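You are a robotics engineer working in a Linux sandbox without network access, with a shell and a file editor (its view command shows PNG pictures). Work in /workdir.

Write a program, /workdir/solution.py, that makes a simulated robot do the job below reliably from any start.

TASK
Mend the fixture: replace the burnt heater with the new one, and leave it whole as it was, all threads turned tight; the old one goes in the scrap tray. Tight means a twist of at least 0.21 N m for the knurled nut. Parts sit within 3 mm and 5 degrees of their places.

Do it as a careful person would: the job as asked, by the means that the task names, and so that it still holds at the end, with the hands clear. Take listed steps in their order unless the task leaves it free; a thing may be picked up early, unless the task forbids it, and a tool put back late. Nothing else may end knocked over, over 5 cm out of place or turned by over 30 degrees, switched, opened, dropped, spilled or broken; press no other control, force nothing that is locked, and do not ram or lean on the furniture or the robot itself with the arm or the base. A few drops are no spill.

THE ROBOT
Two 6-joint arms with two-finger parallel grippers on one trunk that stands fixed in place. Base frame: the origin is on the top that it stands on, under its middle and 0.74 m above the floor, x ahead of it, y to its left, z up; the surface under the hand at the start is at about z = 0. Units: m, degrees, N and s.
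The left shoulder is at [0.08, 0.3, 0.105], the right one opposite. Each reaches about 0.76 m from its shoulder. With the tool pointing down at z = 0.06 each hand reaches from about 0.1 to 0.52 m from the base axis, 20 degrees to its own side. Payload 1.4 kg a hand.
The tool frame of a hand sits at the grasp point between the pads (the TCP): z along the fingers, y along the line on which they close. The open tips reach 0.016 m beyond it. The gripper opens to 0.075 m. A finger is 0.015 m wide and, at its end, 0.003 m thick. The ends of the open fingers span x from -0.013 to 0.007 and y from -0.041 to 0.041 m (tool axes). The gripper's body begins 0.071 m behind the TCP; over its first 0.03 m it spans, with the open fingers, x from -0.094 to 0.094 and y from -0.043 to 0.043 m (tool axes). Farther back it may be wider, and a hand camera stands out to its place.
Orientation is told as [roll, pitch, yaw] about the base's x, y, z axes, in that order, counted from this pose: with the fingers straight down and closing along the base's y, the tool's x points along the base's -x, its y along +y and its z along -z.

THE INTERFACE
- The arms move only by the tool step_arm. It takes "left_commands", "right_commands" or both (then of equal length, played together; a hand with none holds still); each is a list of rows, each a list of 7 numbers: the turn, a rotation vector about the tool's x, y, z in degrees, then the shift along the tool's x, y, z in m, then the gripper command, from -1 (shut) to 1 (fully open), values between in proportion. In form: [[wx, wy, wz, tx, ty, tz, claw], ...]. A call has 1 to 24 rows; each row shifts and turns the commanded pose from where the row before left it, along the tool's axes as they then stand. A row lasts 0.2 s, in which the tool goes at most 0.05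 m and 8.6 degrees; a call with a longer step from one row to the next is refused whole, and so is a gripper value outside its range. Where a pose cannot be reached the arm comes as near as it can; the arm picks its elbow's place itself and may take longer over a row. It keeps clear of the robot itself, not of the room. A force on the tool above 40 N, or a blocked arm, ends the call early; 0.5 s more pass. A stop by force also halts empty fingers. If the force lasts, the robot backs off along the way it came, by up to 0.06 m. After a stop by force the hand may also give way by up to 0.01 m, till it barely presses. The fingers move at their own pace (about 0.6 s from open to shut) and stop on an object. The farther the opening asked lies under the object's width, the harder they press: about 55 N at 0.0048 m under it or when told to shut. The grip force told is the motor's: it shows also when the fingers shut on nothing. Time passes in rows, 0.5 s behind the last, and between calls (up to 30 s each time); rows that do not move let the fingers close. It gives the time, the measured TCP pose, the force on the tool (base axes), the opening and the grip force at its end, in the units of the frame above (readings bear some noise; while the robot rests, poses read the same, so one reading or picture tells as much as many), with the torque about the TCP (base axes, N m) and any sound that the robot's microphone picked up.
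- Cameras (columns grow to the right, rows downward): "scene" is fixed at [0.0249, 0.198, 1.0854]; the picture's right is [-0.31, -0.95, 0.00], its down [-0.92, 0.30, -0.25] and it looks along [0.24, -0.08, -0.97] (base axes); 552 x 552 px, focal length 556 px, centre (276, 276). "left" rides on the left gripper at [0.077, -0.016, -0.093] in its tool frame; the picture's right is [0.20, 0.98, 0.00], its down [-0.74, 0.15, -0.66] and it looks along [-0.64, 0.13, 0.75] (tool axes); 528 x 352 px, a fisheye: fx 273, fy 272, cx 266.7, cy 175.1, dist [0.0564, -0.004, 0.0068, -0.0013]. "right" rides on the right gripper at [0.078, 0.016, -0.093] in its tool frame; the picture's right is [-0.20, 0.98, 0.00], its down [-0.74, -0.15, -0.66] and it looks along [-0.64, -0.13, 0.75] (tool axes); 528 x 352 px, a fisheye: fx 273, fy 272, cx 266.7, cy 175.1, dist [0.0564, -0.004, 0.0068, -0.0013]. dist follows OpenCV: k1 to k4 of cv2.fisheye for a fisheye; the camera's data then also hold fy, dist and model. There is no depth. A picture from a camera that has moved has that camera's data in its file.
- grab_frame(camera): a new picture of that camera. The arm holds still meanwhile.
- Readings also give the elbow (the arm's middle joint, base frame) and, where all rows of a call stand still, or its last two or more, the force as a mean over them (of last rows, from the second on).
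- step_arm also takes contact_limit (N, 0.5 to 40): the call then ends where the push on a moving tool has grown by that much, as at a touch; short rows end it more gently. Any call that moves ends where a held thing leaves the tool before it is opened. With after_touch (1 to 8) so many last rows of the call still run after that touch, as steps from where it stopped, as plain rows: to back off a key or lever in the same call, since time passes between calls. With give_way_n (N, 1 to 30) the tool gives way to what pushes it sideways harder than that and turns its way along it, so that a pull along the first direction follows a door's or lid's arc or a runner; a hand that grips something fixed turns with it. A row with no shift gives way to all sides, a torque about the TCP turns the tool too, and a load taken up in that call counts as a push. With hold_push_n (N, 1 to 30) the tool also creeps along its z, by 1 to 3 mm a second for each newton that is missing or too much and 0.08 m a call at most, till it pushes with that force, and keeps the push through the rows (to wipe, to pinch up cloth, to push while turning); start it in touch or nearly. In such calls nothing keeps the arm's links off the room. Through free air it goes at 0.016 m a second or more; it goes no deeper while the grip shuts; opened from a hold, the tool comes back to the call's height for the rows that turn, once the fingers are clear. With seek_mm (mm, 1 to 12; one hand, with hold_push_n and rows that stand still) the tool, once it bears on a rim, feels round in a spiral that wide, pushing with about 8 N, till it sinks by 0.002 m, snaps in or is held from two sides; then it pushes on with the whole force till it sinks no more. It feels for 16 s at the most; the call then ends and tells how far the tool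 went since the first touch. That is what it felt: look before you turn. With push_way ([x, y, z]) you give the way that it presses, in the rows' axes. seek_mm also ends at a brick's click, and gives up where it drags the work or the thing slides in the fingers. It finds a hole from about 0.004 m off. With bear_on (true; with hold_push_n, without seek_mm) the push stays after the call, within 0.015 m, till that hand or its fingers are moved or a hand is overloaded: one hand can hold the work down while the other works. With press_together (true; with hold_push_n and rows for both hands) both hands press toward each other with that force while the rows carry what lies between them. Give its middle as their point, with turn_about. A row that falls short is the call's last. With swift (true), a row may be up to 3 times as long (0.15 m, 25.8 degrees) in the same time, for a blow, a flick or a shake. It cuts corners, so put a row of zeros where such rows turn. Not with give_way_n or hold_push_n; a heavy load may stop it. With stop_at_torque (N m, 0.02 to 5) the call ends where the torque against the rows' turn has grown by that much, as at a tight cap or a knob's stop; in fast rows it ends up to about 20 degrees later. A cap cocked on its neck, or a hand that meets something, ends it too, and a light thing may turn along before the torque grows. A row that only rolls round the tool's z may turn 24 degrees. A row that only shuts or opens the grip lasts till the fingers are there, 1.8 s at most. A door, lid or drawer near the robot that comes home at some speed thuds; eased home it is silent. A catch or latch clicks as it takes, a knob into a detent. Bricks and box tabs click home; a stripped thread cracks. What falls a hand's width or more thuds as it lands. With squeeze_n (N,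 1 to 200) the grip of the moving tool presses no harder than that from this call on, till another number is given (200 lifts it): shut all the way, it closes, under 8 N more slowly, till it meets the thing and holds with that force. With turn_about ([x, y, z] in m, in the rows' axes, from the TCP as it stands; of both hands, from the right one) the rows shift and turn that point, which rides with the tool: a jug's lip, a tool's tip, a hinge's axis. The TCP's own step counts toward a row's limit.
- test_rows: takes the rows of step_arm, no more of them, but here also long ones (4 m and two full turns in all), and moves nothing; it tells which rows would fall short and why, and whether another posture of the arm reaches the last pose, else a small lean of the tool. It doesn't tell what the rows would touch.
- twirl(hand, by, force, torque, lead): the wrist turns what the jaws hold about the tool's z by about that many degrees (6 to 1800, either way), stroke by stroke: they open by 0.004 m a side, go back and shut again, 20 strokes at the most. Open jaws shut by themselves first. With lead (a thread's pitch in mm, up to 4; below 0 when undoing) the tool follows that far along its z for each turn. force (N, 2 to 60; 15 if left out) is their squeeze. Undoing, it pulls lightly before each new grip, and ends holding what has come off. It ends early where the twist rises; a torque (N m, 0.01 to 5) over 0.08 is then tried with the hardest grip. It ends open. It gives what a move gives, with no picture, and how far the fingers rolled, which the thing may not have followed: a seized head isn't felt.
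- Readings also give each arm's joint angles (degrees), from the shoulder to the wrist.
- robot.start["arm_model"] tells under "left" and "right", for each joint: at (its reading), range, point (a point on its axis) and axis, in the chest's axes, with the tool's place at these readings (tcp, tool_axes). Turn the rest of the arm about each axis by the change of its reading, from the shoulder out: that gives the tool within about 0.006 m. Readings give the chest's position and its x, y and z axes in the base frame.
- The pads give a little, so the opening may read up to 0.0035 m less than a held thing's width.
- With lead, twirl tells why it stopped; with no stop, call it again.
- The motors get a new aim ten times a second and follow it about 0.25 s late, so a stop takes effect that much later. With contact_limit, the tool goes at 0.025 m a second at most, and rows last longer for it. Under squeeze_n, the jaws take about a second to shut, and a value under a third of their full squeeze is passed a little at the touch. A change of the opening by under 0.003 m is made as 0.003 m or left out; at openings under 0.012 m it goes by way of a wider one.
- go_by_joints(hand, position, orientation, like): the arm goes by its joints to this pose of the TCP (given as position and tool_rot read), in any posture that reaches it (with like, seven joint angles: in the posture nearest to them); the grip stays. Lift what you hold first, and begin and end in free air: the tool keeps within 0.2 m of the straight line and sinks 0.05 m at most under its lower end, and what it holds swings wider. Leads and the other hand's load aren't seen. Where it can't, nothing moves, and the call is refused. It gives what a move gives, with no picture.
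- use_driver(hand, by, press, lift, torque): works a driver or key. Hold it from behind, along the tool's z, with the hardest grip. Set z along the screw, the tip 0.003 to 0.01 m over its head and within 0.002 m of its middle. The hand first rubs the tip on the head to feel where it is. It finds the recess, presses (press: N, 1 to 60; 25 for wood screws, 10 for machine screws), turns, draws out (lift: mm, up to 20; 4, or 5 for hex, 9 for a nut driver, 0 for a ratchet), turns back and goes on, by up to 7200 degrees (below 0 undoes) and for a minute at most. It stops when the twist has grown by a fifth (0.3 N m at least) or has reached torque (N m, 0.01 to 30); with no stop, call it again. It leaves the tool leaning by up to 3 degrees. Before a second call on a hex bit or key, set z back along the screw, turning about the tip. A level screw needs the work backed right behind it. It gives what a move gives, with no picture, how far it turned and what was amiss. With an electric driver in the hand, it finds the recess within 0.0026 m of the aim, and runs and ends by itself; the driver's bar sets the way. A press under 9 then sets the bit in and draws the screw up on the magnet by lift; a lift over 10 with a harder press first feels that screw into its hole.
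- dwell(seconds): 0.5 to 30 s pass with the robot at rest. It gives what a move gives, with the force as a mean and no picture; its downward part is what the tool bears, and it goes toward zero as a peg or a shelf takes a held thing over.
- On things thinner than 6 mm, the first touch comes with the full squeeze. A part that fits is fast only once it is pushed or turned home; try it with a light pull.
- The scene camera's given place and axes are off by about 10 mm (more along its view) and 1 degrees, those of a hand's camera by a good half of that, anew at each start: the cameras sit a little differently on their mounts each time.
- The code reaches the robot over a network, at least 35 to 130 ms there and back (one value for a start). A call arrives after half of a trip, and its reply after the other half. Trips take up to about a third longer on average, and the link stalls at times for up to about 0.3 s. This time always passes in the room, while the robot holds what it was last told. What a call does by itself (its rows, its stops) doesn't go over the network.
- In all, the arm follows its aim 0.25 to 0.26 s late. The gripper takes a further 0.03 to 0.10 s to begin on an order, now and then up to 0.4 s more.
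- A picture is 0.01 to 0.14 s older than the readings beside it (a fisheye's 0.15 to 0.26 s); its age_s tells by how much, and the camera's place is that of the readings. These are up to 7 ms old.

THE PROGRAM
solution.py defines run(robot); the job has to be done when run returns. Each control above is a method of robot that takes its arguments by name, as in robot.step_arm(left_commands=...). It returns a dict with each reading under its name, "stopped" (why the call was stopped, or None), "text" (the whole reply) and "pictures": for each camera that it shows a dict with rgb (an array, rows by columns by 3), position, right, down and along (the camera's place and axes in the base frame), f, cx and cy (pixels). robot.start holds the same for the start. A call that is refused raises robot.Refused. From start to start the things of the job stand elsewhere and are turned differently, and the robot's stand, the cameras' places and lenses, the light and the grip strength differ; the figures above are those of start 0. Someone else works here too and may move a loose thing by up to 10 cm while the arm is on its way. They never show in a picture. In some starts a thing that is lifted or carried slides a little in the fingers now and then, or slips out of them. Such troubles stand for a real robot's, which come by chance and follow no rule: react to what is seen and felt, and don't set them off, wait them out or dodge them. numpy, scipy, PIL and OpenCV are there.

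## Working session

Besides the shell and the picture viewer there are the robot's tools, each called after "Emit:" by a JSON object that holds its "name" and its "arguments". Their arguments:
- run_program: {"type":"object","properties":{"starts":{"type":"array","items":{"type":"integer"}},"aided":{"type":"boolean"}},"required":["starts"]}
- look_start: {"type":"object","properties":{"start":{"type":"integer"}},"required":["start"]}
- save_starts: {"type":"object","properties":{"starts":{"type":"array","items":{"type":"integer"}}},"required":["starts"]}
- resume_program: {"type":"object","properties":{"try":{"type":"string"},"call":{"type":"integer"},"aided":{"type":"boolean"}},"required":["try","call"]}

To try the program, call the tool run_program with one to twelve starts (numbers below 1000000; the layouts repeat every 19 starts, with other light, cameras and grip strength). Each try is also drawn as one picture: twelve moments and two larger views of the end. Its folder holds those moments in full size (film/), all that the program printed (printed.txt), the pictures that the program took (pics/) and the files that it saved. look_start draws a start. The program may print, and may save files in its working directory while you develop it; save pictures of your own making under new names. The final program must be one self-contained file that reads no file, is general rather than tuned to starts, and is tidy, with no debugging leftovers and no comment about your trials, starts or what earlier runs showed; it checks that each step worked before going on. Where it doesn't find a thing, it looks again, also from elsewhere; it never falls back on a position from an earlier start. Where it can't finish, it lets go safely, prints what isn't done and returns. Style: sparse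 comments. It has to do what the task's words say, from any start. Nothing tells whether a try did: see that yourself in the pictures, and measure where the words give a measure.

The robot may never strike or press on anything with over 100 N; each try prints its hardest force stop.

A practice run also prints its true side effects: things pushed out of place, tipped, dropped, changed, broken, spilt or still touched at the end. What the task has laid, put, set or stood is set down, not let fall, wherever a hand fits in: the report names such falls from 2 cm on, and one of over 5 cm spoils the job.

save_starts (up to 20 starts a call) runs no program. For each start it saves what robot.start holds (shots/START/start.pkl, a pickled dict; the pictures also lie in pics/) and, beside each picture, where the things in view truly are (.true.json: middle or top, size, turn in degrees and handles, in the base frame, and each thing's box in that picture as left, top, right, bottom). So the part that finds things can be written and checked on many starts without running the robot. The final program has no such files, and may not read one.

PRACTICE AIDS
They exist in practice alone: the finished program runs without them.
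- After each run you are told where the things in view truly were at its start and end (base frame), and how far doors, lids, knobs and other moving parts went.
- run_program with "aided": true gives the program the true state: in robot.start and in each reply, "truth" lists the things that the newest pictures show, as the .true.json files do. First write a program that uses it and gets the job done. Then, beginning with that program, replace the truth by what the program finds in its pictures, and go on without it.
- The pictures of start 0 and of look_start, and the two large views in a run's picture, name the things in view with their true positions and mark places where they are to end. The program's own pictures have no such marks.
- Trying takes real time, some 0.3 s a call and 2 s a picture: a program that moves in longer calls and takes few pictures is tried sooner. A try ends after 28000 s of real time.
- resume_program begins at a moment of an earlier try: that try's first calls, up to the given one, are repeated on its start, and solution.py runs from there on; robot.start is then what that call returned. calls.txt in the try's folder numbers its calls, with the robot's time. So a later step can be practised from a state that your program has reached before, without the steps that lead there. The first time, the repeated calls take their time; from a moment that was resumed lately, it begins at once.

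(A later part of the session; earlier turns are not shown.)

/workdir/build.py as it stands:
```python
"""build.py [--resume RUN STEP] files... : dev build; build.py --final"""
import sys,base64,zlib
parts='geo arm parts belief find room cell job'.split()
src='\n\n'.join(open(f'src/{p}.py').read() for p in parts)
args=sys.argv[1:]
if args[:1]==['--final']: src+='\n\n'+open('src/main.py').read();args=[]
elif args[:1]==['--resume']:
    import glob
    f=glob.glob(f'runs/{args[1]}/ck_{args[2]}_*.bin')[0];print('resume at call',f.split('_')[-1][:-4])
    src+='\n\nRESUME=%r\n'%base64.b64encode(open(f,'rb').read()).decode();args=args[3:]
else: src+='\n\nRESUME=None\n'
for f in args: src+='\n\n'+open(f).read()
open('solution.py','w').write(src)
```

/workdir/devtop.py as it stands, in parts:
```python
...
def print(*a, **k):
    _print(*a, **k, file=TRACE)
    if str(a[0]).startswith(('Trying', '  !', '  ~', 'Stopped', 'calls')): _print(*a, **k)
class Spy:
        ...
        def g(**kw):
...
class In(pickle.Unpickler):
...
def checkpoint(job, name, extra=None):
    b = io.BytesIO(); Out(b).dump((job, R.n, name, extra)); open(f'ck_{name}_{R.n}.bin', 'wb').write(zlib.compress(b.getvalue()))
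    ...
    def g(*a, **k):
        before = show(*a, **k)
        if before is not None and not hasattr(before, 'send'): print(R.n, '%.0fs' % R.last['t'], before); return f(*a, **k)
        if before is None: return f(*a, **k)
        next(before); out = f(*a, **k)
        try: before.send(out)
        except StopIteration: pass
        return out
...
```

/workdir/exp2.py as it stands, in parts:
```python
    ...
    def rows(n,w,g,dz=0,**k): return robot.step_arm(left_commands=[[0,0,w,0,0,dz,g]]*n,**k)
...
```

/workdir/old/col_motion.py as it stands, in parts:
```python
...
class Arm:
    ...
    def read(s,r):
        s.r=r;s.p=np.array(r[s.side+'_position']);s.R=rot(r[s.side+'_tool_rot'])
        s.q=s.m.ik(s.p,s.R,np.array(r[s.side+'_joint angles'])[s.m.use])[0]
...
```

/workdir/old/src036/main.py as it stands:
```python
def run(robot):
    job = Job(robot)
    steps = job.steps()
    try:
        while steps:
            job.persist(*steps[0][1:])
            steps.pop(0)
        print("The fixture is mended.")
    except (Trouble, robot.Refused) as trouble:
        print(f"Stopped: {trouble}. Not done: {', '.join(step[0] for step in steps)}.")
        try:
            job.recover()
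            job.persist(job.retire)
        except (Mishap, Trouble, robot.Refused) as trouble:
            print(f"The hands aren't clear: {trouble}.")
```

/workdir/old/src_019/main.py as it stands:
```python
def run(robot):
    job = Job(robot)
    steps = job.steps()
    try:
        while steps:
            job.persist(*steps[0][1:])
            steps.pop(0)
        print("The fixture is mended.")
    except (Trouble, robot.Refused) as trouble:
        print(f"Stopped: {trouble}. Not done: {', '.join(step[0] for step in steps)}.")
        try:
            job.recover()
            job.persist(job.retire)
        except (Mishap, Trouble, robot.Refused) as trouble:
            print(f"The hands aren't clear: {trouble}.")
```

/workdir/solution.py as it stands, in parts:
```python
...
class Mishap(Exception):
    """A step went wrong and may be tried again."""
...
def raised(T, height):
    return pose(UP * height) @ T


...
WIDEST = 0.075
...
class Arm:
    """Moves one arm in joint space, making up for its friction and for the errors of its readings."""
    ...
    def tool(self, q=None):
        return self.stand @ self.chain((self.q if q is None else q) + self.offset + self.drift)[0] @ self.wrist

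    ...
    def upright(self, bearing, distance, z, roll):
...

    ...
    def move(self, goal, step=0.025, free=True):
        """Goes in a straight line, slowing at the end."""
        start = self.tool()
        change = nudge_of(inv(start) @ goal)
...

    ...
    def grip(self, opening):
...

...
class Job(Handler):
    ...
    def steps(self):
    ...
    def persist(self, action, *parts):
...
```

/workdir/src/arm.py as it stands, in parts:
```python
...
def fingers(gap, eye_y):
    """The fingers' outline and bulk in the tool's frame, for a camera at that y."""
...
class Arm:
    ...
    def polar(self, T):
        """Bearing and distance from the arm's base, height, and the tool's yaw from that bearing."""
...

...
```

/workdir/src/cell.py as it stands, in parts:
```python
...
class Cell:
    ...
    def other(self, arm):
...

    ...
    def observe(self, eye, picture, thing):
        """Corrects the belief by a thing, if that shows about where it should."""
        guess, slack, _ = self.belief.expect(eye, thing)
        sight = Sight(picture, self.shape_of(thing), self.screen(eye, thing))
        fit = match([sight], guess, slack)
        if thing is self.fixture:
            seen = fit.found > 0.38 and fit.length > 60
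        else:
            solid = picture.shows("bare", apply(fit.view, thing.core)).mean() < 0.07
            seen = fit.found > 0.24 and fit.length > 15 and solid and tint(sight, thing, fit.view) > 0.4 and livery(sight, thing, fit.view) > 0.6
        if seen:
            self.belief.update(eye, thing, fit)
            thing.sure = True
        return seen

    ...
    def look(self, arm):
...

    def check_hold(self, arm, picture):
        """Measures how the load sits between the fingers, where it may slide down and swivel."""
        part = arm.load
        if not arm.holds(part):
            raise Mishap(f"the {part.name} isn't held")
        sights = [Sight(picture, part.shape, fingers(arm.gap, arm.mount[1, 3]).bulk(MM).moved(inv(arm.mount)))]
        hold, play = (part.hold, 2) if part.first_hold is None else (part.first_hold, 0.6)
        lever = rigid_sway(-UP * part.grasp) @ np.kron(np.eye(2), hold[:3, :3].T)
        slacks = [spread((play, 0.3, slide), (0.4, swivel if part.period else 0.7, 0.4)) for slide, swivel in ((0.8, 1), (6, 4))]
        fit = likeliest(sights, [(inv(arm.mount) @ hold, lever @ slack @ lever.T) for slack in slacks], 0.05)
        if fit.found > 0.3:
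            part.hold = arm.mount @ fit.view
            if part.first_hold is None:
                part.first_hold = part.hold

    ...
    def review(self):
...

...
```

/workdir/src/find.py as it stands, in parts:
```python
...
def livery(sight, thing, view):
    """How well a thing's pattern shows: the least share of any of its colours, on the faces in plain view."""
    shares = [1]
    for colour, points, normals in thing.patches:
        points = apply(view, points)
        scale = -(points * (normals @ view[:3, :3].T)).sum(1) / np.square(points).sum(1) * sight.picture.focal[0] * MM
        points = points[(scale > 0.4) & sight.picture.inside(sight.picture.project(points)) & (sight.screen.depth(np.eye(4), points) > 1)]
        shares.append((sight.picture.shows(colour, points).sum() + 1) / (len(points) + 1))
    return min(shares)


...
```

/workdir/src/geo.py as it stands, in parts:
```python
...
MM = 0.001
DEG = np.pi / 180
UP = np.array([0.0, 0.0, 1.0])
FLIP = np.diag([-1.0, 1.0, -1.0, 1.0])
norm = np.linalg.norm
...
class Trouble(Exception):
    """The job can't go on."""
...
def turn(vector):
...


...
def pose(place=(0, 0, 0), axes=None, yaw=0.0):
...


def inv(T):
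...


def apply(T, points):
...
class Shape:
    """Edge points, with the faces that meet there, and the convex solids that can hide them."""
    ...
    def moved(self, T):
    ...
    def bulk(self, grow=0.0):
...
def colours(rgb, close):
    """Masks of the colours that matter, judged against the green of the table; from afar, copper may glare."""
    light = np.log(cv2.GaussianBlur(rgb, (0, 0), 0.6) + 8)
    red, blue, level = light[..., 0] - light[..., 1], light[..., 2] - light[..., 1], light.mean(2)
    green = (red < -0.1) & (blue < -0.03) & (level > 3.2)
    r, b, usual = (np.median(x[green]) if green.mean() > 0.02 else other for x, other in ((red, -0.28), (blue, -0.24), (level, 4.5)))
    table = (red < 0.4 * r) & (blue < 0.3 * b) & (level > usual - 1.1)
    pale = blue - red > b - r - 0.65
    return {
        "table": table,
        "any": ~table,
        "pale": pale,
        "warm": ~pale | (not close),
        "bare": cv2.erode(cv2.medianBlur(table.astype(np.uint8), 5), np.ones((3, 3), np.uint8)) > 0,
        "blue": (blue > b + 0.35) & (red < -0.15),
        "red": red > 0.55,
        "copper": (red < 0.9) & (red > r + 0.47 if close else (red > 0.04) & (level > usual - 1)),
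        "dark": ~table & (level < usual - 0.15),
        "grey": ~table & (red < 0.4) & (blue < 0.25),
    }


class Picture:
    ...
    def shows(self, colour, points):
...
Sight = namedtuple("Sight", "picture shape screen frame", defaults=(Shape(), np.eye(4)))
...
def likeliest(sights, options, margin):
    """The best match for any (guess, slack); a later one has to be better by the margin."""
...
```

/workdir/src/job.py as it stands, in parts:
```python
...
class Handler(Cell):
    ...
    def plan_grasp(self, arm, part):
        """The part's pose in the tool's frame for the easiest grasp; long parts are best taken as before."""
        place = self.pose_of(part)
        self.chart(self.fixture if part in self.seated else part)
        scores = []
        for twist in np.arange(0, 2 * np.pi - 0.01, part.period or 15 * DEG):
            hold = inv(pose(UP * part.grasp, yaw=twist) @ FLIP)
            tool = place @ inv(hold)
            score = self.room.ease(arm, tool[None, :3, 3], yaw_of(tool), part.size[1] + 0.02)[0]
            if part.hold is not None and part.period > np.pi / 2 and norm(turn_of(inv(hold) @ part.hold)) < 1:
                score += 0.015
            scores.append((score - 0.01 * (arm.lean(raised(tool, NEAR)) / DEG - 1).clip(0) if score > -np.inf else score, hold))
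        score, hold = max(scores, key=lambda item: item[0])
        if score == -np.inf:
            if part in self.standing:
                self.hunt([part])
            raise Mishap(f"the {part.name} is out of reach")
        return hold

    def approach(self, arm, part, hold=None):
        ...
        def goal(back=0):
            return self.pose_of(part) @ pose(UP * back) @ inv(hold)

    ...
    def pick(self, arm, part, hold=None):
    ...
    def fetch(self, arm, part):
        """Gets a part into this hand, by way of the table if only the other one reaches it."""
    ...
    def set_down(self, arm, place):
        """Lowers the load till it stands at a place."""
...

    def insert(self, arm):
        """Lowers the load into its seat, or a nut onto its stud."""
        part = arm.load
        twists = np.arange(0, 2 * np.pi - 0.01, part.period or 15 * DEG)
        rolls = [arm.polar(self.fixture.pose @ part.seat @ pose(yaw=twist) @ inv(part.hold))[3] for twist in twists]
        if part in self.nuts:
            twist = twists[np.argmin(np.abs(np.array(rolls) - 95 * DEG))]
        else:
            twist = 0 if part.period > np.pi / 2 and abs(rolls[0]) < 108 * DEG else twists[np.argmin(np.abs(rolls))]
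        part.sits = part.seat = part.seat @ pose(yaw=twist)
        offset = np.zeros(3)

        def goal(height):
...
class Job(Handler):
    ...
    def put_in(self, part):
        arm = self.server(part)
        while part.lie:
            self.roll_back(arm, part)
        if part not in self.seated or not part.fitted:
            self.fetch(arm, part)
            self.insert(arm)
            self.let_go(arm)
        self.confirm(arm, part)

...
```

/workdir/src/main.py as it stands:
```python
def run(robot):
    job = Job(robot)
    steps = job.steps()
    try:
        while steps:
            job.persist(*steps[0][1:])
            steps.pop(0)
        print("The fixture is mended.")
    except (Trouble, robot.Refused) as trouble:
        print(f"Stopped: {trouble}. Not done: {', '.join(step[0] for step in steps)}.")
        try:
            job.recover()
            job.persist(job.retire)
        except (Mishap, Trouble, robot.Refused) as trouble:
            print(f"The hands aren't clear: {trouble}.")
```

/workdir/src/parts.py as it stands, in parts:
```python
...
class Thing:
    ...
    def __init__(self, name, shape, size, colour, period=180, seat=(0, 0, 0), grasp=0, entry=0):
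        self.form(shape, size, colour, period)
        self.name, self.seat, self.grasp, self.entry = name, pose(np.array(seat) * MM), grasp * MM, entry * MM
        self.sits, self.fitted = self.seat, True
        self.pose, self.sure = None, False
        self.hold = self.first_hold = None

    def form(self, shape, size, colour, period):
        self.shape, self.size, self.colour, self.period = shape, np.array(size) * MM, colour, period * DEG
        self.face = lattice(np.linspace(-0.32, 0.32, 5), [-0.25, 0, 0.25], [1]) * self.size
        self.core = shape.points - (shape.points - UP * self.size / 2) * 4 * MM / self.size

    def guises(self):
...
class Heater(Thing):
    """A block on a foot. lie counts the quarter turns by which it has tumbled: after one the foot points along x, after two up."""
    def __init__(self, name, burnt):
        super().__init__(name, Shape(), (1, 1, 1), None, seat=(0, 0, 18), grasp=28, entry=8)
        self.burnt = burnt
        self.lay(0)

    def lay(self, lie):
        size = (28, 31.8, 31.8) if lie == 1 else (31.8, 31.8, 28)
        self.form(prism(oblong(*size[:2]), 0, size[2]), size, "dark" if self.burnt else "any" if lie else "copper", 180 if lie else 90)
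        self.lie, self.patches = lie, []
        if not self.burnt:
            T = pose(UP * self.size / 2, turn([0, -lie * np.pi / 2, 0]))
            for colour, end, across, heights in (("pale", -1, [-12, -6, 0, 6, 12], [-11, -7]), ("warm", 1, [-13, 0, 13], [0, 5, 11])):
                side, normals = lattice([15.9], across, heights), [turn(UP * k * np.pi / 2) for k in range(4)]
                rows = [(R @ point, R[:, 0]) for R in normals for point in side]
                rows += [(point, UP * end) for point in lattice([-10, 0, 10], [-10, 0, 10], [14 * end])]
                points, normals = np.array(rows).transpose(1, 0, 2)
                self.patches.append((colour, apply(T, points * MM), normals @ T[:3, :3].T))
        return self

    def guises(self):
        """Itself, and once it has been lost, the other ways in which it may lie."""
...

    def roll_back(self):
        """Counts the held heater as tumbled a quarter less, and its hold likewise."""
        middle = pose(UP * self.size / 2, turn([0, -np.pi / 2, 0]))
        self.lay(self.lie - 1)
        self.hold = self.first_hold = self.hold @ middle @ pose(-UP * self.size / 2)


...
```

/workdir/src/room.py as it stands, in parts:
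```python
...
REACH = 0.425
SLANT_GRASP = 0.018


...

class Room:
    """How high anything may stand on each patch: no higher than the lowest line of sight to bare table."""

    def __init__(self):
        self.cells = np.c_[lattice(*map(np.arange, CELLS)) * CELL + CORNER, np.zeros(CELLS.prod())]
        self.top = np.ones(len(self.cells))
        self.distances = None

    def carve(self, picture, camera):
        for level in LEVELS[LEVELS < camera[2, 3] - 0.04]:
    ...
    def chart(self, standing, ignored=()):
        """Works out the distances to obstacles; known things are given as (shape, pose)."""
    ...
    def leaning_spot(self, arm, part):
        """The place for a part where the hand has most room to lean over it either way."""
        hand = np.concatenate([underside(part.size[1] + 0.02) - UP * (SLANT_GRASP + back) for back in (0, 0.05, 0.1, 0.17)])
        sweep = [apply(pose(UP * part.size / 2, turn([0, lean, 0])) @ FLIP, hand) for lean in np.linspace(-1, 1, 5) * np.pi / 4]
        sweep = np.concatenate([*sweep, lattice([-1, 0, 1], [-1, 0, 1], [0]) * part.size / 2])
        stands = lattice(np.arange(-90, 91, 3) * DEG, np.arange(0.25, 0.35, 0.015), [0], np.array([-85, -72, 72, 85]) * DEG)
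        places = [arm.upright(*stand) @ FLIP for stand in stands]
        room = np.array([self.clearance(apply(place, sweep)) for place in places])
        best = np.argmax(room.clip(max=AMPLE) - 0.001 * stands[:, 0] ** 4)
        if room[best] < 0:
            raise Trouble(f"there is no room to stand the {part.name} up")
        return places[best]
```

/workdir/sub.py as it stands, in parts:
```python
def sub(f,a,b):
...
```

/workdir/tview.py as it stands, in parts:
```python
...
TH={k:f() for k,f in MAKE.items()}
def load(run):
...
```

```bash
cd /workdir && cat > /tmp/e.py <<'E'
from sub import sub
sub('src/geo.py','''    pale = blue - red > b - r - 0.65
''','''    copper = (red < 0.9) & (red > r + 0.47 if close else (red > 0.04) & (level > usual - 1))
    warm = (blue - red < b - r - 0.65) | (red > r + 0.55)
''')
sub('src/geo.py','''        "pale": pale,
        "warm": ~pale | (not close),
''','''        "white": ~table & ~warm & (level > usual),
        "pale": ~warm,
        "warm": warm | (not close) & copper,
''')
sub('src/geo.py','''        "copper": (red < 0.9) & (red > r + 0.47 if close else (red > 0.04) & (level > usual - 1)),
''','''        "copper": copper,
''')
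sub('src/parts.py','''        self.sits, self.fitted = self.seat, True
''','''        self.twists = np.arange(0, 360, period or 15) * DEG
        self.sits, self.fitted = self.seat, True
''')
sub('src/parts.py','''        self.core = shape.points - (shape.points - UP * self.size / 2) * 4 * MM / self.size
''','''        self.core = shape.points[shape.face_a[:, 2] > 0.9] * (1 - np.array([4, 4, 0]) * MM / self.size)
''')
sub('src/parts.py','Shape(), (1, 1, 1), None, seat=(0, 0, 18), grasp=28, entry=8)','Shape(), (1, 1, 1), None, 90, (0, 0, 18), 28, 8)')
sub('src/parts.py','"dark" if self.burnt else "any" if lie else "copper", 180 if lie else 90)','"dark" if self.burnt else ("copper", "any", "white")[lie], 180 if lie == 1 else 90)')
sub('src/cell.py'," and livery(sight, thing, fit.view) > 0.6","")
sub('src/find.py','''        scale = -(points * (normals @ view[:3, :3].T)).sum(1) / np.square(points).sum(1) * sight.picture.focal[0] * MM
        points = points[(scale > 0.4) & sight''','''        distance = norm(points, axis=1)
        facing = -(points * (normals @ view[:3, :3].T)).sum(1) / distance
        plain = facing > np.maximum(0.3, 0.4 * distance / MM / sight.picture.focal[0])
        points = points[plain & sight''')
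sub('src/job.py',"        for twist in np.arange(0, 2 * np.pi - 0.01, part.period or 15 * DEG):\n","        for twist in part.twists:\n")
sub('src/job.py',"        twists = np.arange(0, 2 * np.pi - 0.01, part.period or 15 * DEG)\n","        twists = part.twists\n")
s=open('src/job.py').read();i=s.index('    def roll_back(self');j=s.index('    def insert(self')
s=s[:i]+'''    def tumbled(self, arm, part):
        """Checks by its pattern how the held part lies."""
        if part.patches:
            sight = self.in_hand(arm, self.look(arm))
            options = list(itertools.product(part.guises(), part.twists))
            scores = [livery(sight, guise, inv(arm.mount) @ part.hold @ pose(yaw=twist)) for guise, twist in options]
            if max(scores) > max(0.7, scores[0] + 0.3):
                guise, twist = options[np.argmax(scores)]
                part.lay(guise.lie)
                part.hold = part.first_hold = part.hold @ pose(yaw=twist)
        return part.lie > 0

    def fetch_upright(self, arm, part):
        """A tumbled heater is turned back by quarters: gripped aslant from one side, it is set down from the other."""
        for _ in range(7):
            self.fetch(arm, part)
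            if part.hold[2, 2] < -0.9 and not self.tumbled(arm, part):
                return
            self.review()
            self.chart()
            spot = self.room.leaning_spot(arm, part)
            twist = min(0, np.pi, key=lambda twist: abs(arm.polar(spot @ pose(yaw=twist) @ inv(part.hold))[3]))
            self.set_down(arm, spot @ pose(yaw=twist))
            if part.lie:
                self.pick(arm, part, inv(leaning(part, -np.pi / 4) @ pose(yaw=twist)))
                part.roll_back()
        raise Trouble(f"the {part.name} doesn't get upright")

'''+s[j:]
open('src/job.py','w').write(s)
sub('src/job.py','''        while part.lie:
            self.roll_back(arm, part)
        if part not in self.seated or not part.fitted:
            self.fetch(arm, part)
''','''        if part not in self.seated or not part.fitted:
            self.fetch_upright(arm, part)
''')
sub('src/room.py',"SLANT_GRASP = 0.018\n","")
sub('src/room.py','''class Room:
''','''def leaning(part, angle):
    """The pose of a tool that grips a part aslant, in the part's frame."""
    return pose(UP * part.size / 2, turn([0, angle, 0])) @ pose(UP * 0.018) @ FLIP


class Room:
''')
sub('src/room.py',"UP * (SLANT_GRASP + back)","UP * back")
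sub('src/room.py',"[apply(pose(UP * part.size / 2, turn([0, lean, 0])) @ FLIP, hand) for lean in","[apply(leaning(part, angle), hand) for angle in")
sub('src/cell.py','''        sights = [Sight(picture, part.shape, fingers(arm.gap, arm.mount[1, 3]).bulk(MM).moved(inv(arm.mount)))]
''','')
sub('src/cell.py',"fit = likeliest(sights, [(inv(arm.mount) @ hold,","fit = likeliest([self.in_hand(arm, picture)], [(inv(arm.mount) @ hold,")
sub('src/cell.py','''    def check_hold(self''','''    def in_hand(self, arm, picture):
        return Sight(picture, arm.load.shape, fingers(arm.gap, arm.mount[1, 3]).bulk(MM).moved(inv(arm.mount)))

    def check_hold(self''')
E
PYTHONPATH=. python3 /tmp/e.py
cat > theat7.py <<'E'
exec(open('tview.py').read().split("if __name__")[0])
H=Heater('n',False);H.pose=np.eye(4);rows=[]
def scores(H,d,data):
    s=Sight(Picture(data),Shape(),fingers(d['gap'],d['mount'][1,3]).bulk(MM).moved(inv(d['mount'])))
    return {(g.lie,k):livery(s,g,d['view']@pose(yaw=k*np.pi/2)) for g in H.guises() for k in range(4)}
for run,kind,call,name,d,data in pickle.load(open('heaters.pkl','rb')):
    if kind!='hold' or name[0]!='n': continue
    sc=scores(H,d,data);rows.append((sc[0,0],max(v for k,v in sc.items() if k[0])))
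print('upright: own, best other',np.percentile(rows,[0,5,50,95,100],0).T.round(2))
for run in sys.argv[1:]:
    L,raw=load(run);out=[]
    for e in L:
        if e[0]=='hold' and 'new' in e[2] and (e[3]['mount']@e[3]['view'])[2,2]<-.9:
            sc=scores(H,e[3],raw[e[1]][3]);k=max(sc,key=sc.get);out.append('%d:%d/%d %.2f %.2f'%(e[1],*k,sc[k],max(v for j,v in sc.items() if j!=k and (j[0]!=k[0] or k[0]==1))))
    print(run,' | '.join(out[:16]))
E
python3 theat7.py 037_start3000 037_start3005 037_start3007
cat > tcore.py <<'E'
exec(open('tview.py').read().split("if __name__")[0])
R={}
for f in sorted(glob.glob('runs/02[68]_*/log.pkl')+glob.glob('runs/03[47]_*/log.pkl')):
    run=f.split('/')[1];L,raw=load(run)
    for e in L:
        if e[0]=='fit' and e[2]!='fixture' and e[3]['found']>.24 and e[1] in raw:
            t=TH[e[2]]
            if e[3].get('lie'): t=Heater('n',False).lay(e[3]['lie'])
            pic=Picture(raw[e[1]][3]);old=t.shape.points-(t.shape.points-UP*t.size/2)*4*MM/t.size
            a,b=(pic.shows('bare',apply(e[3]['view'],p)).mean() for p in(old,t.core));R.setdefault(e[2],[]).append((a,b))
            if b>.04 or a>.07: print(run,e[1],e[2],'%.2f old %.2f new %.2f'%(e[3]['found'],a,b))
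for k,v in R.items(): print(k,len(v),np.percentile(v,[50,95,99],0).T.round(3).tolist())
E
python3 tcore.py
```

```text
upright: own, best other [[0.53 1.   1.   1.   1.  ]
 [0.14 0.24 0.33 0.48 0.64]]
037_start3000 30:0/0 1.00 0.43 | 78:0/0 1.00 0.40 | 105:1/0 1.00 0.55 | 110:1/0 1.00 0.55 | 171:0/0 1.00 0.48 | 200:1/0 1.00 0.37 | 205:1/0 1.00 0.37 | 237:1/0 1.00 0.37 | 242:1/0 1.00 0.37 | 281:1/0 1.00 0.37 | 286:1/0 1.00 0.37 | 320:1/0 1.00 0.37 | 325:1/0 1.00 0.37 | 362:1/0 1.00 0.37 | 367:1/0 1.00 0.37 | 405:1/0 1.00 0.37
037_start3005 37:0/0 1.00 0.40 | 64:2/0 1.00 0.37 | 69:2/0 1.00 0.37 | 138:1/0 1.00 0.37 | 143:1/0 1.00 0.37 | 176:1/0 1.00 0.37 | 181:1/0 1.00 0.37 | 215:1/0 1.00 0.37 | 220:1/0 1.00 0.37
037_start3007 31:0/0 1.00 0.33 | 94:2/0 1.00 0.37 | 99:2/0 1.00 0.26 | 156:1/0 1.00 0.55 | 161:1/0 1.00 0.55 | 216:0/0 1.00 0.38 | 247:0/0 1.00 0.33 | 338:0/0 1.00 0.38
026_start75 283 new heater 0.53 old 0.07 new 0.00
034_start2094 321 burnt heater 0.32 old 0.13 new 0.18
034_start2094 324 burnt heater 0.43 old 0.09 new 0.17
034_start2094 329 burnt heater 0.38 old 0.05 new 0.13
034_start2094 331 burnt heater 0.35 old 0.03 new 0.25
034_start2094 336 burnt heater 0.30 old 0.03 new 0.24
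034_start2094 355 burnt heater 0.37 old 0.04 new 0.26
034_start2094 359 burnt heater 0.54 old 0.00 new 0.18
034_start2094 361 burnt heater 0.44 old 0.00 new 0.26
034_start2094 380 tray 0.45 old 0.36 new 0.30
037_start3002 65 new heater 0.53 old 0.11 new 0.00
037_start3002 70 new heater 0.59 old 0.10 new 0.00
037_start3002 75 new heater 0.57 old 0.11 new 0.00
037_start3002 80 new heater 0.59 old 0.09 new 0.00
037_start3002 85 new heater 0.61 old 0.11 new 0.00
037_start3002 90 new heater 0.55 old 0.11 new 0.00
037_start3002 93 new heater 0.56 old 0.11 new 0.00
037_start3002 96 new heater 0.59 old 0.11 new 0.00
037_start3007 138 new heater 0.49 old 0.05 new 0.05
nut 305 [[0.0, 0.001, 0.022], [0.0, 0.0, 0.0]]
load bar 153 [[0.0, 0.0, 0.0], [0.0, 0.0, 0.001]]
heat sink 148 [[0.0, 0.002, 0.003], [0.0, 0.002, 0.006]]
tray 73 [[0.0, 0.0, 0.101], [0.0, 0.0, 0.083]]
burnt heater 162 [[0.0, 0.0, 0.068], [0.0, 0.0, 0.255]]
new heater 296 [[0.0, 0.017, 0.111], [0.0, 0.0, 0.0]]
```

```bash
cd /workdir && cat > exp41.py <<'E'
def truth_of(job, name):
    t = []
    for cam in ('scene', 'left', 'right'):
        R.grab_frame(camera=cam); t += [t for t in R.truth if name in t['name']]
        if t: break
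    return [(x['centre'], x['yaw'], x['tilt']) for x in t[:1]]
DROPS = {'burnt heater': 1, 'new heater': 1}
_swing = Arm.swing
def swing(arm, goal):
    part = arm.load
    if part is None or not DROPS.get(part.name): return _swing(arm, goal)
    DROPS[part.name] -= 1
    rnd = np.random.default_rng(int(abs(arm.tool()[0, 3]) * 1e7))
    a, b = arm.polar(arm.tool()), arm.polar(goal); mid = a + (b - a) * rnd.uniform(0.1, 0.9)
    mid[1] = min(mid[1], arm.corridor) if abs(a[0] - b[0]) > 15 * DEG else mid[1]
    _swing(arm, arm.upright(*mid))
    arm.move(raised(arm.tool(), -0.01) @ pose(axes=turn([rnd.uniform(-8, 8) * DEG, rnd.uniform(-35, -15) * DEG, 0])))
    arm.grip(WIDEST)
    print('  ~ dropped', R.n, part.name, 'from', arm.tool()[:2, 3] / MM, truth_of(R.job, part.name))
    raise Mishap('test drop')
Arm.swing = swing
def work(job, name):
    for i, step in list(enumerate(job.steps()))[int(name or 0):7]:
        checkpoint(job, str(i)); print('STEP', i, step[0])
        job.persist(*step[1:])
    print('  ~ end', truth_of(job, 'new heater'), truth_of(job, 'burnt heater'))
E
python3 build.py devtop.py exp41.py && python3 -m py_compile solution.py
```

```text
(no output)
```

Emit:
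{"name": "run_program", "arguments": {"starts": [3002,3020,3021,3023,3024,3026,3029,3031], "aided": true}}

```text
start 3002: the program ran to its end; ended at 788 s after 469 calls; force stops 0; side effects: none; picture: runs/038_start3002/film.png
truly, at the start (base frame, m): new heater middle [0.244, -0.161, 0.014], turned -27.0 degrees; sample heat sink middle [0.35, 0.15, 0.059], turned -90.0 degrees; load bar middle [0.35, 0.15, 0.079], turned -90.0 degrees; knurled nut middle [0.35, 0.23, 0.097], turned -90.0 degrees; knurled nut middle [0.35, 0.07, 0.097], turned -90.0 degrees; mend scrap top [0.214, -0.025, 0.004], turned 80.0 degrees; fixture leaflet middle [0.57, 0.286, 0.133], turned -94.0 degrees; wipe carton middle [0.615, -0.29, 0.055], turned -94.0 degrees; scrap tray middle [0.214, -0.025, 0.014], turned 80.0 degrees; solder spool middle [0.64, 0.64, 0.02], turned -70.0 degrees
truly, at the end (base frame, m): new heater middle [0.35, 0.151, 0.032], turned -90.0 degrees; sample heat sink middle [0.221, 0.157, 0.014], turned -89.0 degrees; load bar middle [0.276, 0.477, 0.006], turned 31.0 degrees; knurled nut middle [0.308, 0.408, 0.012], turned -43.0 degrees; knurled nut middle [0.348, 0.339, 0.012], turned -51.0 degrees; burnt heater middle [0.208, -0.041, 0.018], turned -10.0 degrees; mend scrap top [0.209, -0.042, 0.004], turned 79.0 degrees; scrap tray middle [0.209, -0.042, 0.014], turned 79.0 degrees; fixture leaflet middle [0.57, 0.286, 0.133], turned -94.0 degrees; wipe carton middle [0.615, -0.29, 0.055], turned -94.0 degrees
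  ~ 273 heard: thud
  ~ dropped 273 burnt heater from [267.  132.4] [([0.215, 0.075, 0.014], 54.0, 0)]
Trying again: test drop
Trying again: the tray wasn't where expected
  ~ dropped 351 new heater from [140.3 -43.9] [([0.1, 0.045, 0.017], -141.0, 90)]
Trying again: test drop
  ~ end [([0.35, 0.151, 0.032], -90.0, 0)] [([0.208, -0.041, 0.018], -10.0, 0)]
calls 469 sim 786.8 real 755

start 3020: the program ran to its end; ended at 685 s after 391 calls; force stops 0; side effects: mend nut0 on the floor; mend scrap was pushed out of place; mend new is still touched; mend nut1 is still touched; picture: runs/038_start3020/film.png
truly, at the start (base frame, m): new heater middle [0.402, -0.381, 0.014], turned -102.0 degrees; sample heat sink middle [0.318, -0.035, 0.059], turned -45.0 degrees; load bar middle [0.318, -0.035, 0.079], turned -45.0 degrees; knurled nut middle [0.262, 0.021, 0.097], turned -45.0 degrees; knurled nut middle [0.375, -0.092, 0.097], turned -45.0 degrees; burnt heater middle [0.318, -0.035, 0.032], turned -45.0 degrees; mend scrap top [0.406, -0.211, 0.004], turned 90.0 degrees; scrap tray middle [0.406, -0.211, 0.014], turned 90.0 degrees; fixture leaflet middle [0.479, 0.142, 0.133], turned -43.0 degrees; solder spool middle [0.177, 0.516, 0.02], turned -25.0 degrees; wipe carton middle [0.817, -0.159, 0.055], turned -49.0 degrees
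truly, at the end (base frame, m): new heater middle [0.276, -0.165, 0.021], turned -10.0 degrees; sample heat sink middle [0.191, -0.138, 0.014], turned -136.0 degrees; load bar middle [0.304, -0.416, 0.006], turned 149.0 degrees; knurled nut middle [0.293, -0.195, 0.013], turned -65.0 degrees; burnt heater middle [0.481, -0.224, 0.018], turned -32.0 degrees; mend scrap top [0.482, -0.223, 0.004], turned 58.0 degrees; scrap tray middle [0.482, -0.223, 0.014], turned 58.0 degrees; fixture leaflet middle [0.479, 0.142, 0.133], turned -43.0 degrees; solder spool middle [0.177, 0.516, 0.02], turned -25.0 degrees
  ~ 275 heard: thud
  ~ dropped 275 burnt heater from [ 264.9 -131.1] [([0.4, -0.192, 0.014], -40.0, 2)]
Trying again: test drop
Trying again: the tray wasn't where expected
  ~ 337 heard: thud
  ~ dropped 337 new heater from [ 325.  -326.9] [([0.378, -0.358, 0.016], 103.0, 90)]
Trying again: test drop
  ~ 339 heard: thud, thud, thud
Stopped Trouble('there is no room to stand the new heater up')
calls 391 sim 684.5 real 676

start 3021: the program ran to its end; ended at 825 s after 475 calls; force stops 0; side effects: none; picture: runs/038_start3021/film.png
truly, at the start (base frame, m): new heater middle [0.244, -0.161, 0.014], turned -27.0 degrees; sample heat sink middle [0.35, 0.15, 0.059], turned -90.0 degrees; load bar middle [0.35, 0.15, 0.079], turned -90.0 degrees; knurled nut middle [0.35, 0.23, 0.097], turned -90.0 degrees; knurled nut middle [0.35, 0.07, 0.097], turned -90.0 degrees; mend scrap top [0.214, -0.025, 0.004], turned 80.0 degrees; fixture leaflet middle [0.57, 0.286, 0.133], turned -94.0 degrees; wipe carton middle [0.615, -0.29, 0.055], turned -94.0 degrees; scrap tray middle [0.214, -0.025, 0.014], turned 80.0 degrees; solder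 spool middle [0.64, 0.64, 0.02], turned -70.0 degrees
truly, at the end (base frame, m): new heater middle [0.35, 0.15, 0.032], turned -90.0 degrees; sample heat sink middle [0.218, 0.156, 0.014], turned -90.0 degrees; load bar middle [0.279, 0.482, 0.006], turned 30.0 degrees; knurled nut middle [0.307, 0.412, 0.012], turned -45.0 degrees; knurled nut middle [0.348, 0.341, 0.012], turned -41.0 degrees; burnt heater middle [0.215, 0.002, 0.02], turned -82.0 degrees; mend scrap top [0.219, -0.042, 0.004], turned 88.0 degrees; scrap tray middle [0.219, -0.042, 0.014], turned 88.0 degrees; fixture leaflet middle [0.57, 0.286, 0.133], turned -94.0 degrees; wipe carton middle [0.615, -0.29, 0.055], turned -94.0 degrees
  ~ 275 heard: thud
  ~ dropped 275 burnt heater from [277.8 142.9] [([0.128, 0.059, 0.016], -97.0, 90)]
Trying again: test drop
Trying again: the tray wasn't where expected
  ~ dropped 363 new heater from [219.5 -86.3] [([0.231, -0.08, 0.02], -149.0, 90)]
Trying again: test drop
  ~ end [([0.35, 0.15, 0.032], -90.0, 0)] [([0.215, 0.002, 0.02], -82.0, 90)]
calls 475 sim 824.5 real 774

start 3023: the program ran to its end; ended at 769 s after 424 calls; force stops 0; side effects: none; picture: runs/038_start3023/film.png
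truly, at the start (base frame, m): new heater middle [0.132, -0.037, 0.014], turned 103.0 degrees; sample heat sink middle [0.3, 0.1, 0.059], turned -90.0 degrees; load bar middle [0.3, 0.1, 0.079], turned -90.0 degrees; knurled nut middle [0.3, 0.18, 0.097], turned -90.0 degrees; knurled nut middle [0.3, 0.02, 0.097], turned -90.0 degrees; mend scrap top [0.35, -0.155, 0.004], turned -90.0 degrees; fixture leaflet middle [0.511, 0.162, 0.133], turned -84.0 degrees; wipe carton middle [0.565, -0.34, 0.055], turned -94.0 degrees; scrap tray middle [0.35, -0.155, 0.014], turned -90.0 degrees; solder spool middle [0.59, 0.59, 0.02], turned -70.0 degrees
truly, at the end (base frame, m): new heater middle [0.301, 0.1, 0.032], turned -90.0 degrees; sample heat sink middle [0.275, 0.297, 0.014], turned 0.0 degrees; load bar middle [0.266, 0.467, 0.006], turned 45.0 degrees; knurled nut middle [0.366, 0.447, 0.012], turned -15.0 degrees; knurled nut middle [0.306, 0.398, 0.012], turned -26.0 degrees; burnt heater middle [0.35, -0.155, 0.018], turned 91.0 degrees; mend scrap top [0.35, -0.155, 0.004], turned -90.0 degrees; fixture leaflet middle [0.511, 0.162, 0.133], turned -84.0 degrees; scrap tray middle [0.35, -0.155, 0.014], turned -90.0 degrees; wipe carton middle [0.565, -0.34, 0.055], turned -94.0 degrees
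  ~ 273 heard: thud
  ~ dropped 273 burnt heater from [232.6  97.2] [([0.147, 0.077, 0.015], 170.0, 175)]
Trying again: test drop
  ! PERCHED 282 burnt heater False 0.42 [0. 0. 0. 0. 0. 0.] []
Trying again: the burnt heater wasn't where expected
Trying again: the burnt heater wasn't where expected
  ~ 377 heard: thud
  ~ dropped 377 new heater from [195.2  73. ] [([0.194, 0.04, 0.014], -164.0, 0)]
Trying again: test drop
  ~ end [([0.301, 0.1, 0.032], -90.0, 0)] [([0.35, -0.155, 0.018], 91.0, 180)]
calls 424 sim 768.2 real 755

start 3024: the program ran to its end; ended at 913 s after 476 calls; force stops 0; side effects: mend old was dropped, not set down; picture: runs/038_start3024/film.png
truly, at the start (base frame, m): new heater middle [0.344, -0.393, 0.014], turned 176.0 degrees; sample heat sink middle [0.35, -0.25, 0.059], turned -90.0 degrees; load bar middle [0.35, -0.25, 0.079], turned -90.0 degrees; knurled nut middle [0.35, -0.17, 0.097], turned -90.0 degrees; knurled nut middle [0.35, -0.33, 0.097], turned -90.0 degrees; mend scrap top [0.318, -0.509, 0.004], turned 89.0 degrees; fixture leaflet middle [0.581, -0.164, 0.133], turned -85.0 degrees; scrap tray middle [0.318, -0.509, 0.014], turned 89.0 degrees; solder spool middle [0.64, 0.24, 0.02], turned -70.0 degrees
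truly, at the end (base frame, m): new heater middle [0.117, -0.609, 0.016], turned 114.0 degrees; sample heat sink middle [0.194, -0.475, 0.014], turned 90.0 degrees; load bar middle [0.27, -0.007, 0.006], turned -150.0 degrees; knurled nut middle [0.339, -0.059, 0.012], turned -87.0 degrees; knurled nut middle [0.238, -0.128, 0.012], turned -10.0 degrees; burnt heater middle [0.331, -0.35, 0.03], turned -115.0 degrees; mend scrap top [0.315, -0.523, 0.004], turned 94.0 degrees; scrap tray middle [0.315, -0.523, 0.014], turned 94.0 degrees; fixture leaflet middle [0.581, -0.164, 0.133], turned -85.0 degrees
  ~ 272 heard: thud
  ~ dropped 272 burnt heater from [ 320.5 -356.9] [([0.336, -0.351, 0.03], -114.0, 18)]
Trying again: test drop
Trying again: the burnt heater wasn't where expected
  ! at [('new heater', [0.3377, -0.4056, 0.1055])]
  ! 322 step_arm stopped in row 3 (right hand): the held thing left the tool; the commanded pose is now the measured one []
Trying again: stopped in row 3 (right hand): the held thing left the tool; the commanded pose is now the measured one
  ! truth [('new heater', [0.34, -0.396, 0.014], 177.0, 0)]
  ~ dropped 347 new heater from [ 323.  -336.1] [([0.342, -0.421, 0.016], -172.0, 90)]
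Trying again: test drop
  ! at [('new heater', [0.1191, -0.6453, 0.1134])]
  ! 402 step_arm stopped in row 5 (right hand): the held thing left the tool; the commanded pose is now the measured one []
Trying again: stopped in row 5 (right hand): the held thing left the tool; the commanded pose is now the measured one
  ! truth [('new heater', [0.117, -0.609, 0.016], 114.0, 90)]
Stopped Trouble("can't find the new heater")
calls 476 sim 913.0 real 877

start 3026: the program ran to its end; ended at 952 s after 472 calls; force stops 0; side effects: mend old was dropped, not set down; picture: runs/038_start3026/film.png
truly, at the start (base frame, m): new heater middle [0.167, 0.074, 0.014], turned -157.0 degrees; sample heat sink middle [0.35, 0.05, 0.059], turned -90.0 degrees; load bar middle [0.35, 0.05, 0.079], turned -90.0 degrees; knurled nut middle [0.35, 0.13, 0.097], turned -90.0 degrees; knurled nut middle [0.35, -0.03, 0.097], turned -90.0 degrees; mend scrap top [0.375, -0.143, 0.004], turned 33.0 degrees; fixture leaflet middle [0.553, 0.211, 0.133], turned -85.0 degrees; scrap tray middle [0.375, -0.143, 0.014], turned 33.0 degrees; wipe carton middle [0.615, -0.39, 0.055], turned -94.0 degrees
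truly, at the end (base frame, m): new heater middle [0.167, 0.074, 0.014], turned -157.0 degrees; sample heat sink middle [0.305, 0.42, 0.014], turned 15.0 degrees; load bar middle [0.311, 0.329, 0.006], turned 15.0 degrees; knurled nut middle [0.322, 0.24, 0.012], turned -57.0 degrees; knurled nut middle [0.353, -0.28, 0.012], turned -141.0 degrees; burnt heater middle [0.325, 0.138, 0.028], turned 47.0 degrees; mend scrap top [0.375, -0.143, 0.004], turned 33.0 degrees; scrap tray middle [0.375, -0.143, 0.014], turned 33.0 degrees; wipe carton middle [0.615, -0.39, 0.055], turned -94.0 degrees; fixture leaflet middle [0.553, 0.211, 0.133], turned -85.0 degrees
  ~ 296 heard: thud
  ~ dropped 296 burnt heater from [246.8 109.9] [([0.325, 0.138, 0.028], 47.0, 90)]
Trying again: test drop
Trying again: the burnt heater wasn't where expected
Trying again: the burnt heater wasn't where expected
Trying again: the burnt heater wasn't where expected
Trying again: the burnt heater wasn't where expected
Trying again: the burnt heater wasn't where expected
Stopped Trouble("can't find the burnt heater")
calls 472 sim 951.7 real 953

start 3029: the program ran to its end; ended at 1031 s after 529 calls; force stops 0; side effects: mend old was dropped, not set down; picture: runs/038_start3029/film.png
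truly, at the start (base frame, m): new heater middle [0.363, -0.48, 0.014], turned 65.0 degrees; sample heat sink middle [0.35, -0.2, 0.059], turned -90.0 degrees; load bar middle [0.35, -0.2, 0.079], turned -90.0 degrees; knurled nut middle [0.35, -0.12, 0.097], turned -90.0 degrees; knurled nut middle [0.35, -0.28, 0.097], turned -90.0 degrees; burnt heater middle [0.35, -0.2, 0.032], turned -90.0 degrees; mend scrap top [0.228, -0.352, 0.004], turned -172.0 degrees; scrap tray middle [0.228, -0.352, 0.014], turned -172.0 degrees; solder spool middle [0.64, 0.29, 0.02], turned -70.0 degrees; fixture leaflet middle [0.54, -0.052, 0.133], turned -78.0 degrees; wipe carton middle [0.615, -0.64, 0.055], turned -94.0 degrees
truly, at the end (base frame, m): new heater middle [0.238, -0.358, 0.02], turned -6.0 degrees; sample heat sink middle [0.218, -0.591, 0.014], turned 134.0 degrees; load bar middle [0.307, -0.551, 0.006], turned 134.0 degrees; knurled nut middle [0.231, -0.112, 0.012], turned -34.0 degrees; knurled nut middle [0.359, -0.393, 0.012], turned -110.0 degrees; burnt heater middle [0.188, -0.347, 0.018], turned 81.0 degrees; mend scrap top [0.225, -0.352, 0.004], turned -171.0 degrees; scrap tray middle [0.225, -0.352, 0.014], turned -171.0 degrees; fixture leaflet middle [0.54, -0.052, 0.133], turned -78.0 degrees
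  ~ 270 heard: thud
  ~ dropped 270 burnt heater from [ 270.6 -319.3] [([0.188, -0.347, 0.018], 81.0, 180)]
Trying again: test drop
  ~ 304 heard: thud
  ~ dropped 304 new heater from [ 322.3 -330.4] [([0.238, -0.358, 0.02], -6.0, 90)]
Trying again: test drop
Trying again: the new heater is out of reach
Trying again: the new heater is out of reach
Trying again: the new heater is out of reach
Trying again: the new heater is out of reach
Trying again: the new heater is out of reach
Trying again: the new heater is out of reach
Trying again: the new heater is out of reach
Stopped Trouble('too many mishaps')
calls 529 sim 1030.9 real 996

start 3031: the program ran to its end; ended at 737 s after 438 calls; force stops 0; side effects: none; picture: runs/038_start3031/film.png
truly, at the start (base frame, m): new heater middle [0.24, -0.108, 0.014], turned -178.0 degrees; sample heat sink middle [0.35, 0.05, 0.059], turned -90.0 degrees; load bar middle [0.35, 0.05, 0.079], turned -90.0 degrees; knurled nut middle [0.35, 0.13, 0.097], turned -90.0 degrees; knurled nut middle [0.35, -0.03, 0.097], turned -90.0 degrees; burnt heater middle [0.35, 0.05, 0.032], turned -90.0 degrees; mend scrap top [0.34, -0.157, 0.004], turned -180.0 degrees; scrap tray middle [0.34, -0.157, 0.014], turned -180.0 degrees; fixture leaflet middle [0.588, 0.202, 0.133], turned -83.0 degrees; wipe carton middle [0.615, -0.39, 0.055], turned -94.0 degrees
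truly, at the end (base frame, m): new heater middle [0.35, 0.05, 0.032], turned -90.0 degrees; sample heat sink middle [0.216, 0.121, 0.014], turned -91.0 degrees; load bar middle [0.34, 0.321, 0.006], turned 0.0 degrees; knurled nut middle [0.349, 0.241, 0.012], turned -75.0 degrees; knurled nut middle [0.384, -0.277, 0.012], turned -137.0 degrees; burnt heater middle [0.338, -0.158, 0.02], turned 92.0 degrees; mend scrap top [0.34, -0.157, 0.004], turned -180.0 degrees; scrap tray middle [0.34, -0.157, 0.014], turned -180.0 degrees; fixture leaflet middle [0.588, 0.202, 0.133], turned -83.0 degrees; wipe carton middle [0.615, -0.39, 0.055], turned -94.0 degrees
  ~ dropped 295 burnt heater from [247.7 109.9] [([0.272, 0.07, 0.016], -156.0, 91)]
Trying again: test drop
  ~ 385 heard: thud
  ~ dropped 385 new heater from [233.5 -70.3] [([0.266, -0.006, 0.014], 133.0, 0)]
Trying again: test drop
  ~ end [([0.35, 0.05, 0.032], -90.0, 0)] [([0.338, -0.158, 0.02], 92.0, 90)]
calls 438 sim 736.0 real 720
```

```bash
cd /workdir && ls && ls runs | tail -30 && wc -l src/*.py
```

```text
B.pkl
D.pkl
G.pkl
H.pkl
L.pkl
L2.pkl
__pycache__
ana1.py
build.py
bundle.py
dev.py
devtop.py
exp1.py
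exp2.py
exp3.py
exp4.py
exp40.py
exp41.py
exp5.py
exp6.py
fing.pkl
fing2.pkl
fit2.py
fit3.py
fit4.py
fit5.py
fit6.py
heaters.pkl
kin.py
mont.py
old
pics
runs
shots
solution.py
src
start0
sub.py
t.py
tband.py
tband2.py
tbar.py
tcalls.py
tcol.py
tcore.py
terr.py
tfind.py
tfind2.py
tgather.py
theat.py
theat2.py
theat3.py
theat4.py
theat5.py
theat6.py
theat7.py
thold.py
tjump.py
tkin.py
tliv.py
tmoved.py
tms.py
tms2.py
tnull.py
tnull2.py
tpark.py
tring.py
tring2.py
troom.py
trum.py
tscan.py
tstat.py
tview.py
tzoom.py
v
views.pkl
views2.pkl
034_start2065
034_start2079
034_start2081
034_start2094
034_start2097
035_start2052
036_start3000
036_start3001
036_start3002
036_start3003
036_start3004
036_start3005
036_start3006
036_start3007
036_start3008
036_start3009
036_start3010
036_start3011
037_start3000
037_start3002
037_start3005
037_start3007
038_start3002
038_start3020
038_start3021
038_start3023
038_start3024
038_start3026
038_start3029
038_start3031
  271 src/arm.py
   77 src/belief.py
  246 src/cell.py
   89 src/find.py
  364 src/geo.py
  388 src/job.py
   15 src/main.py
  113 src/parts.py
  106 src/room.py
 1669 total
```

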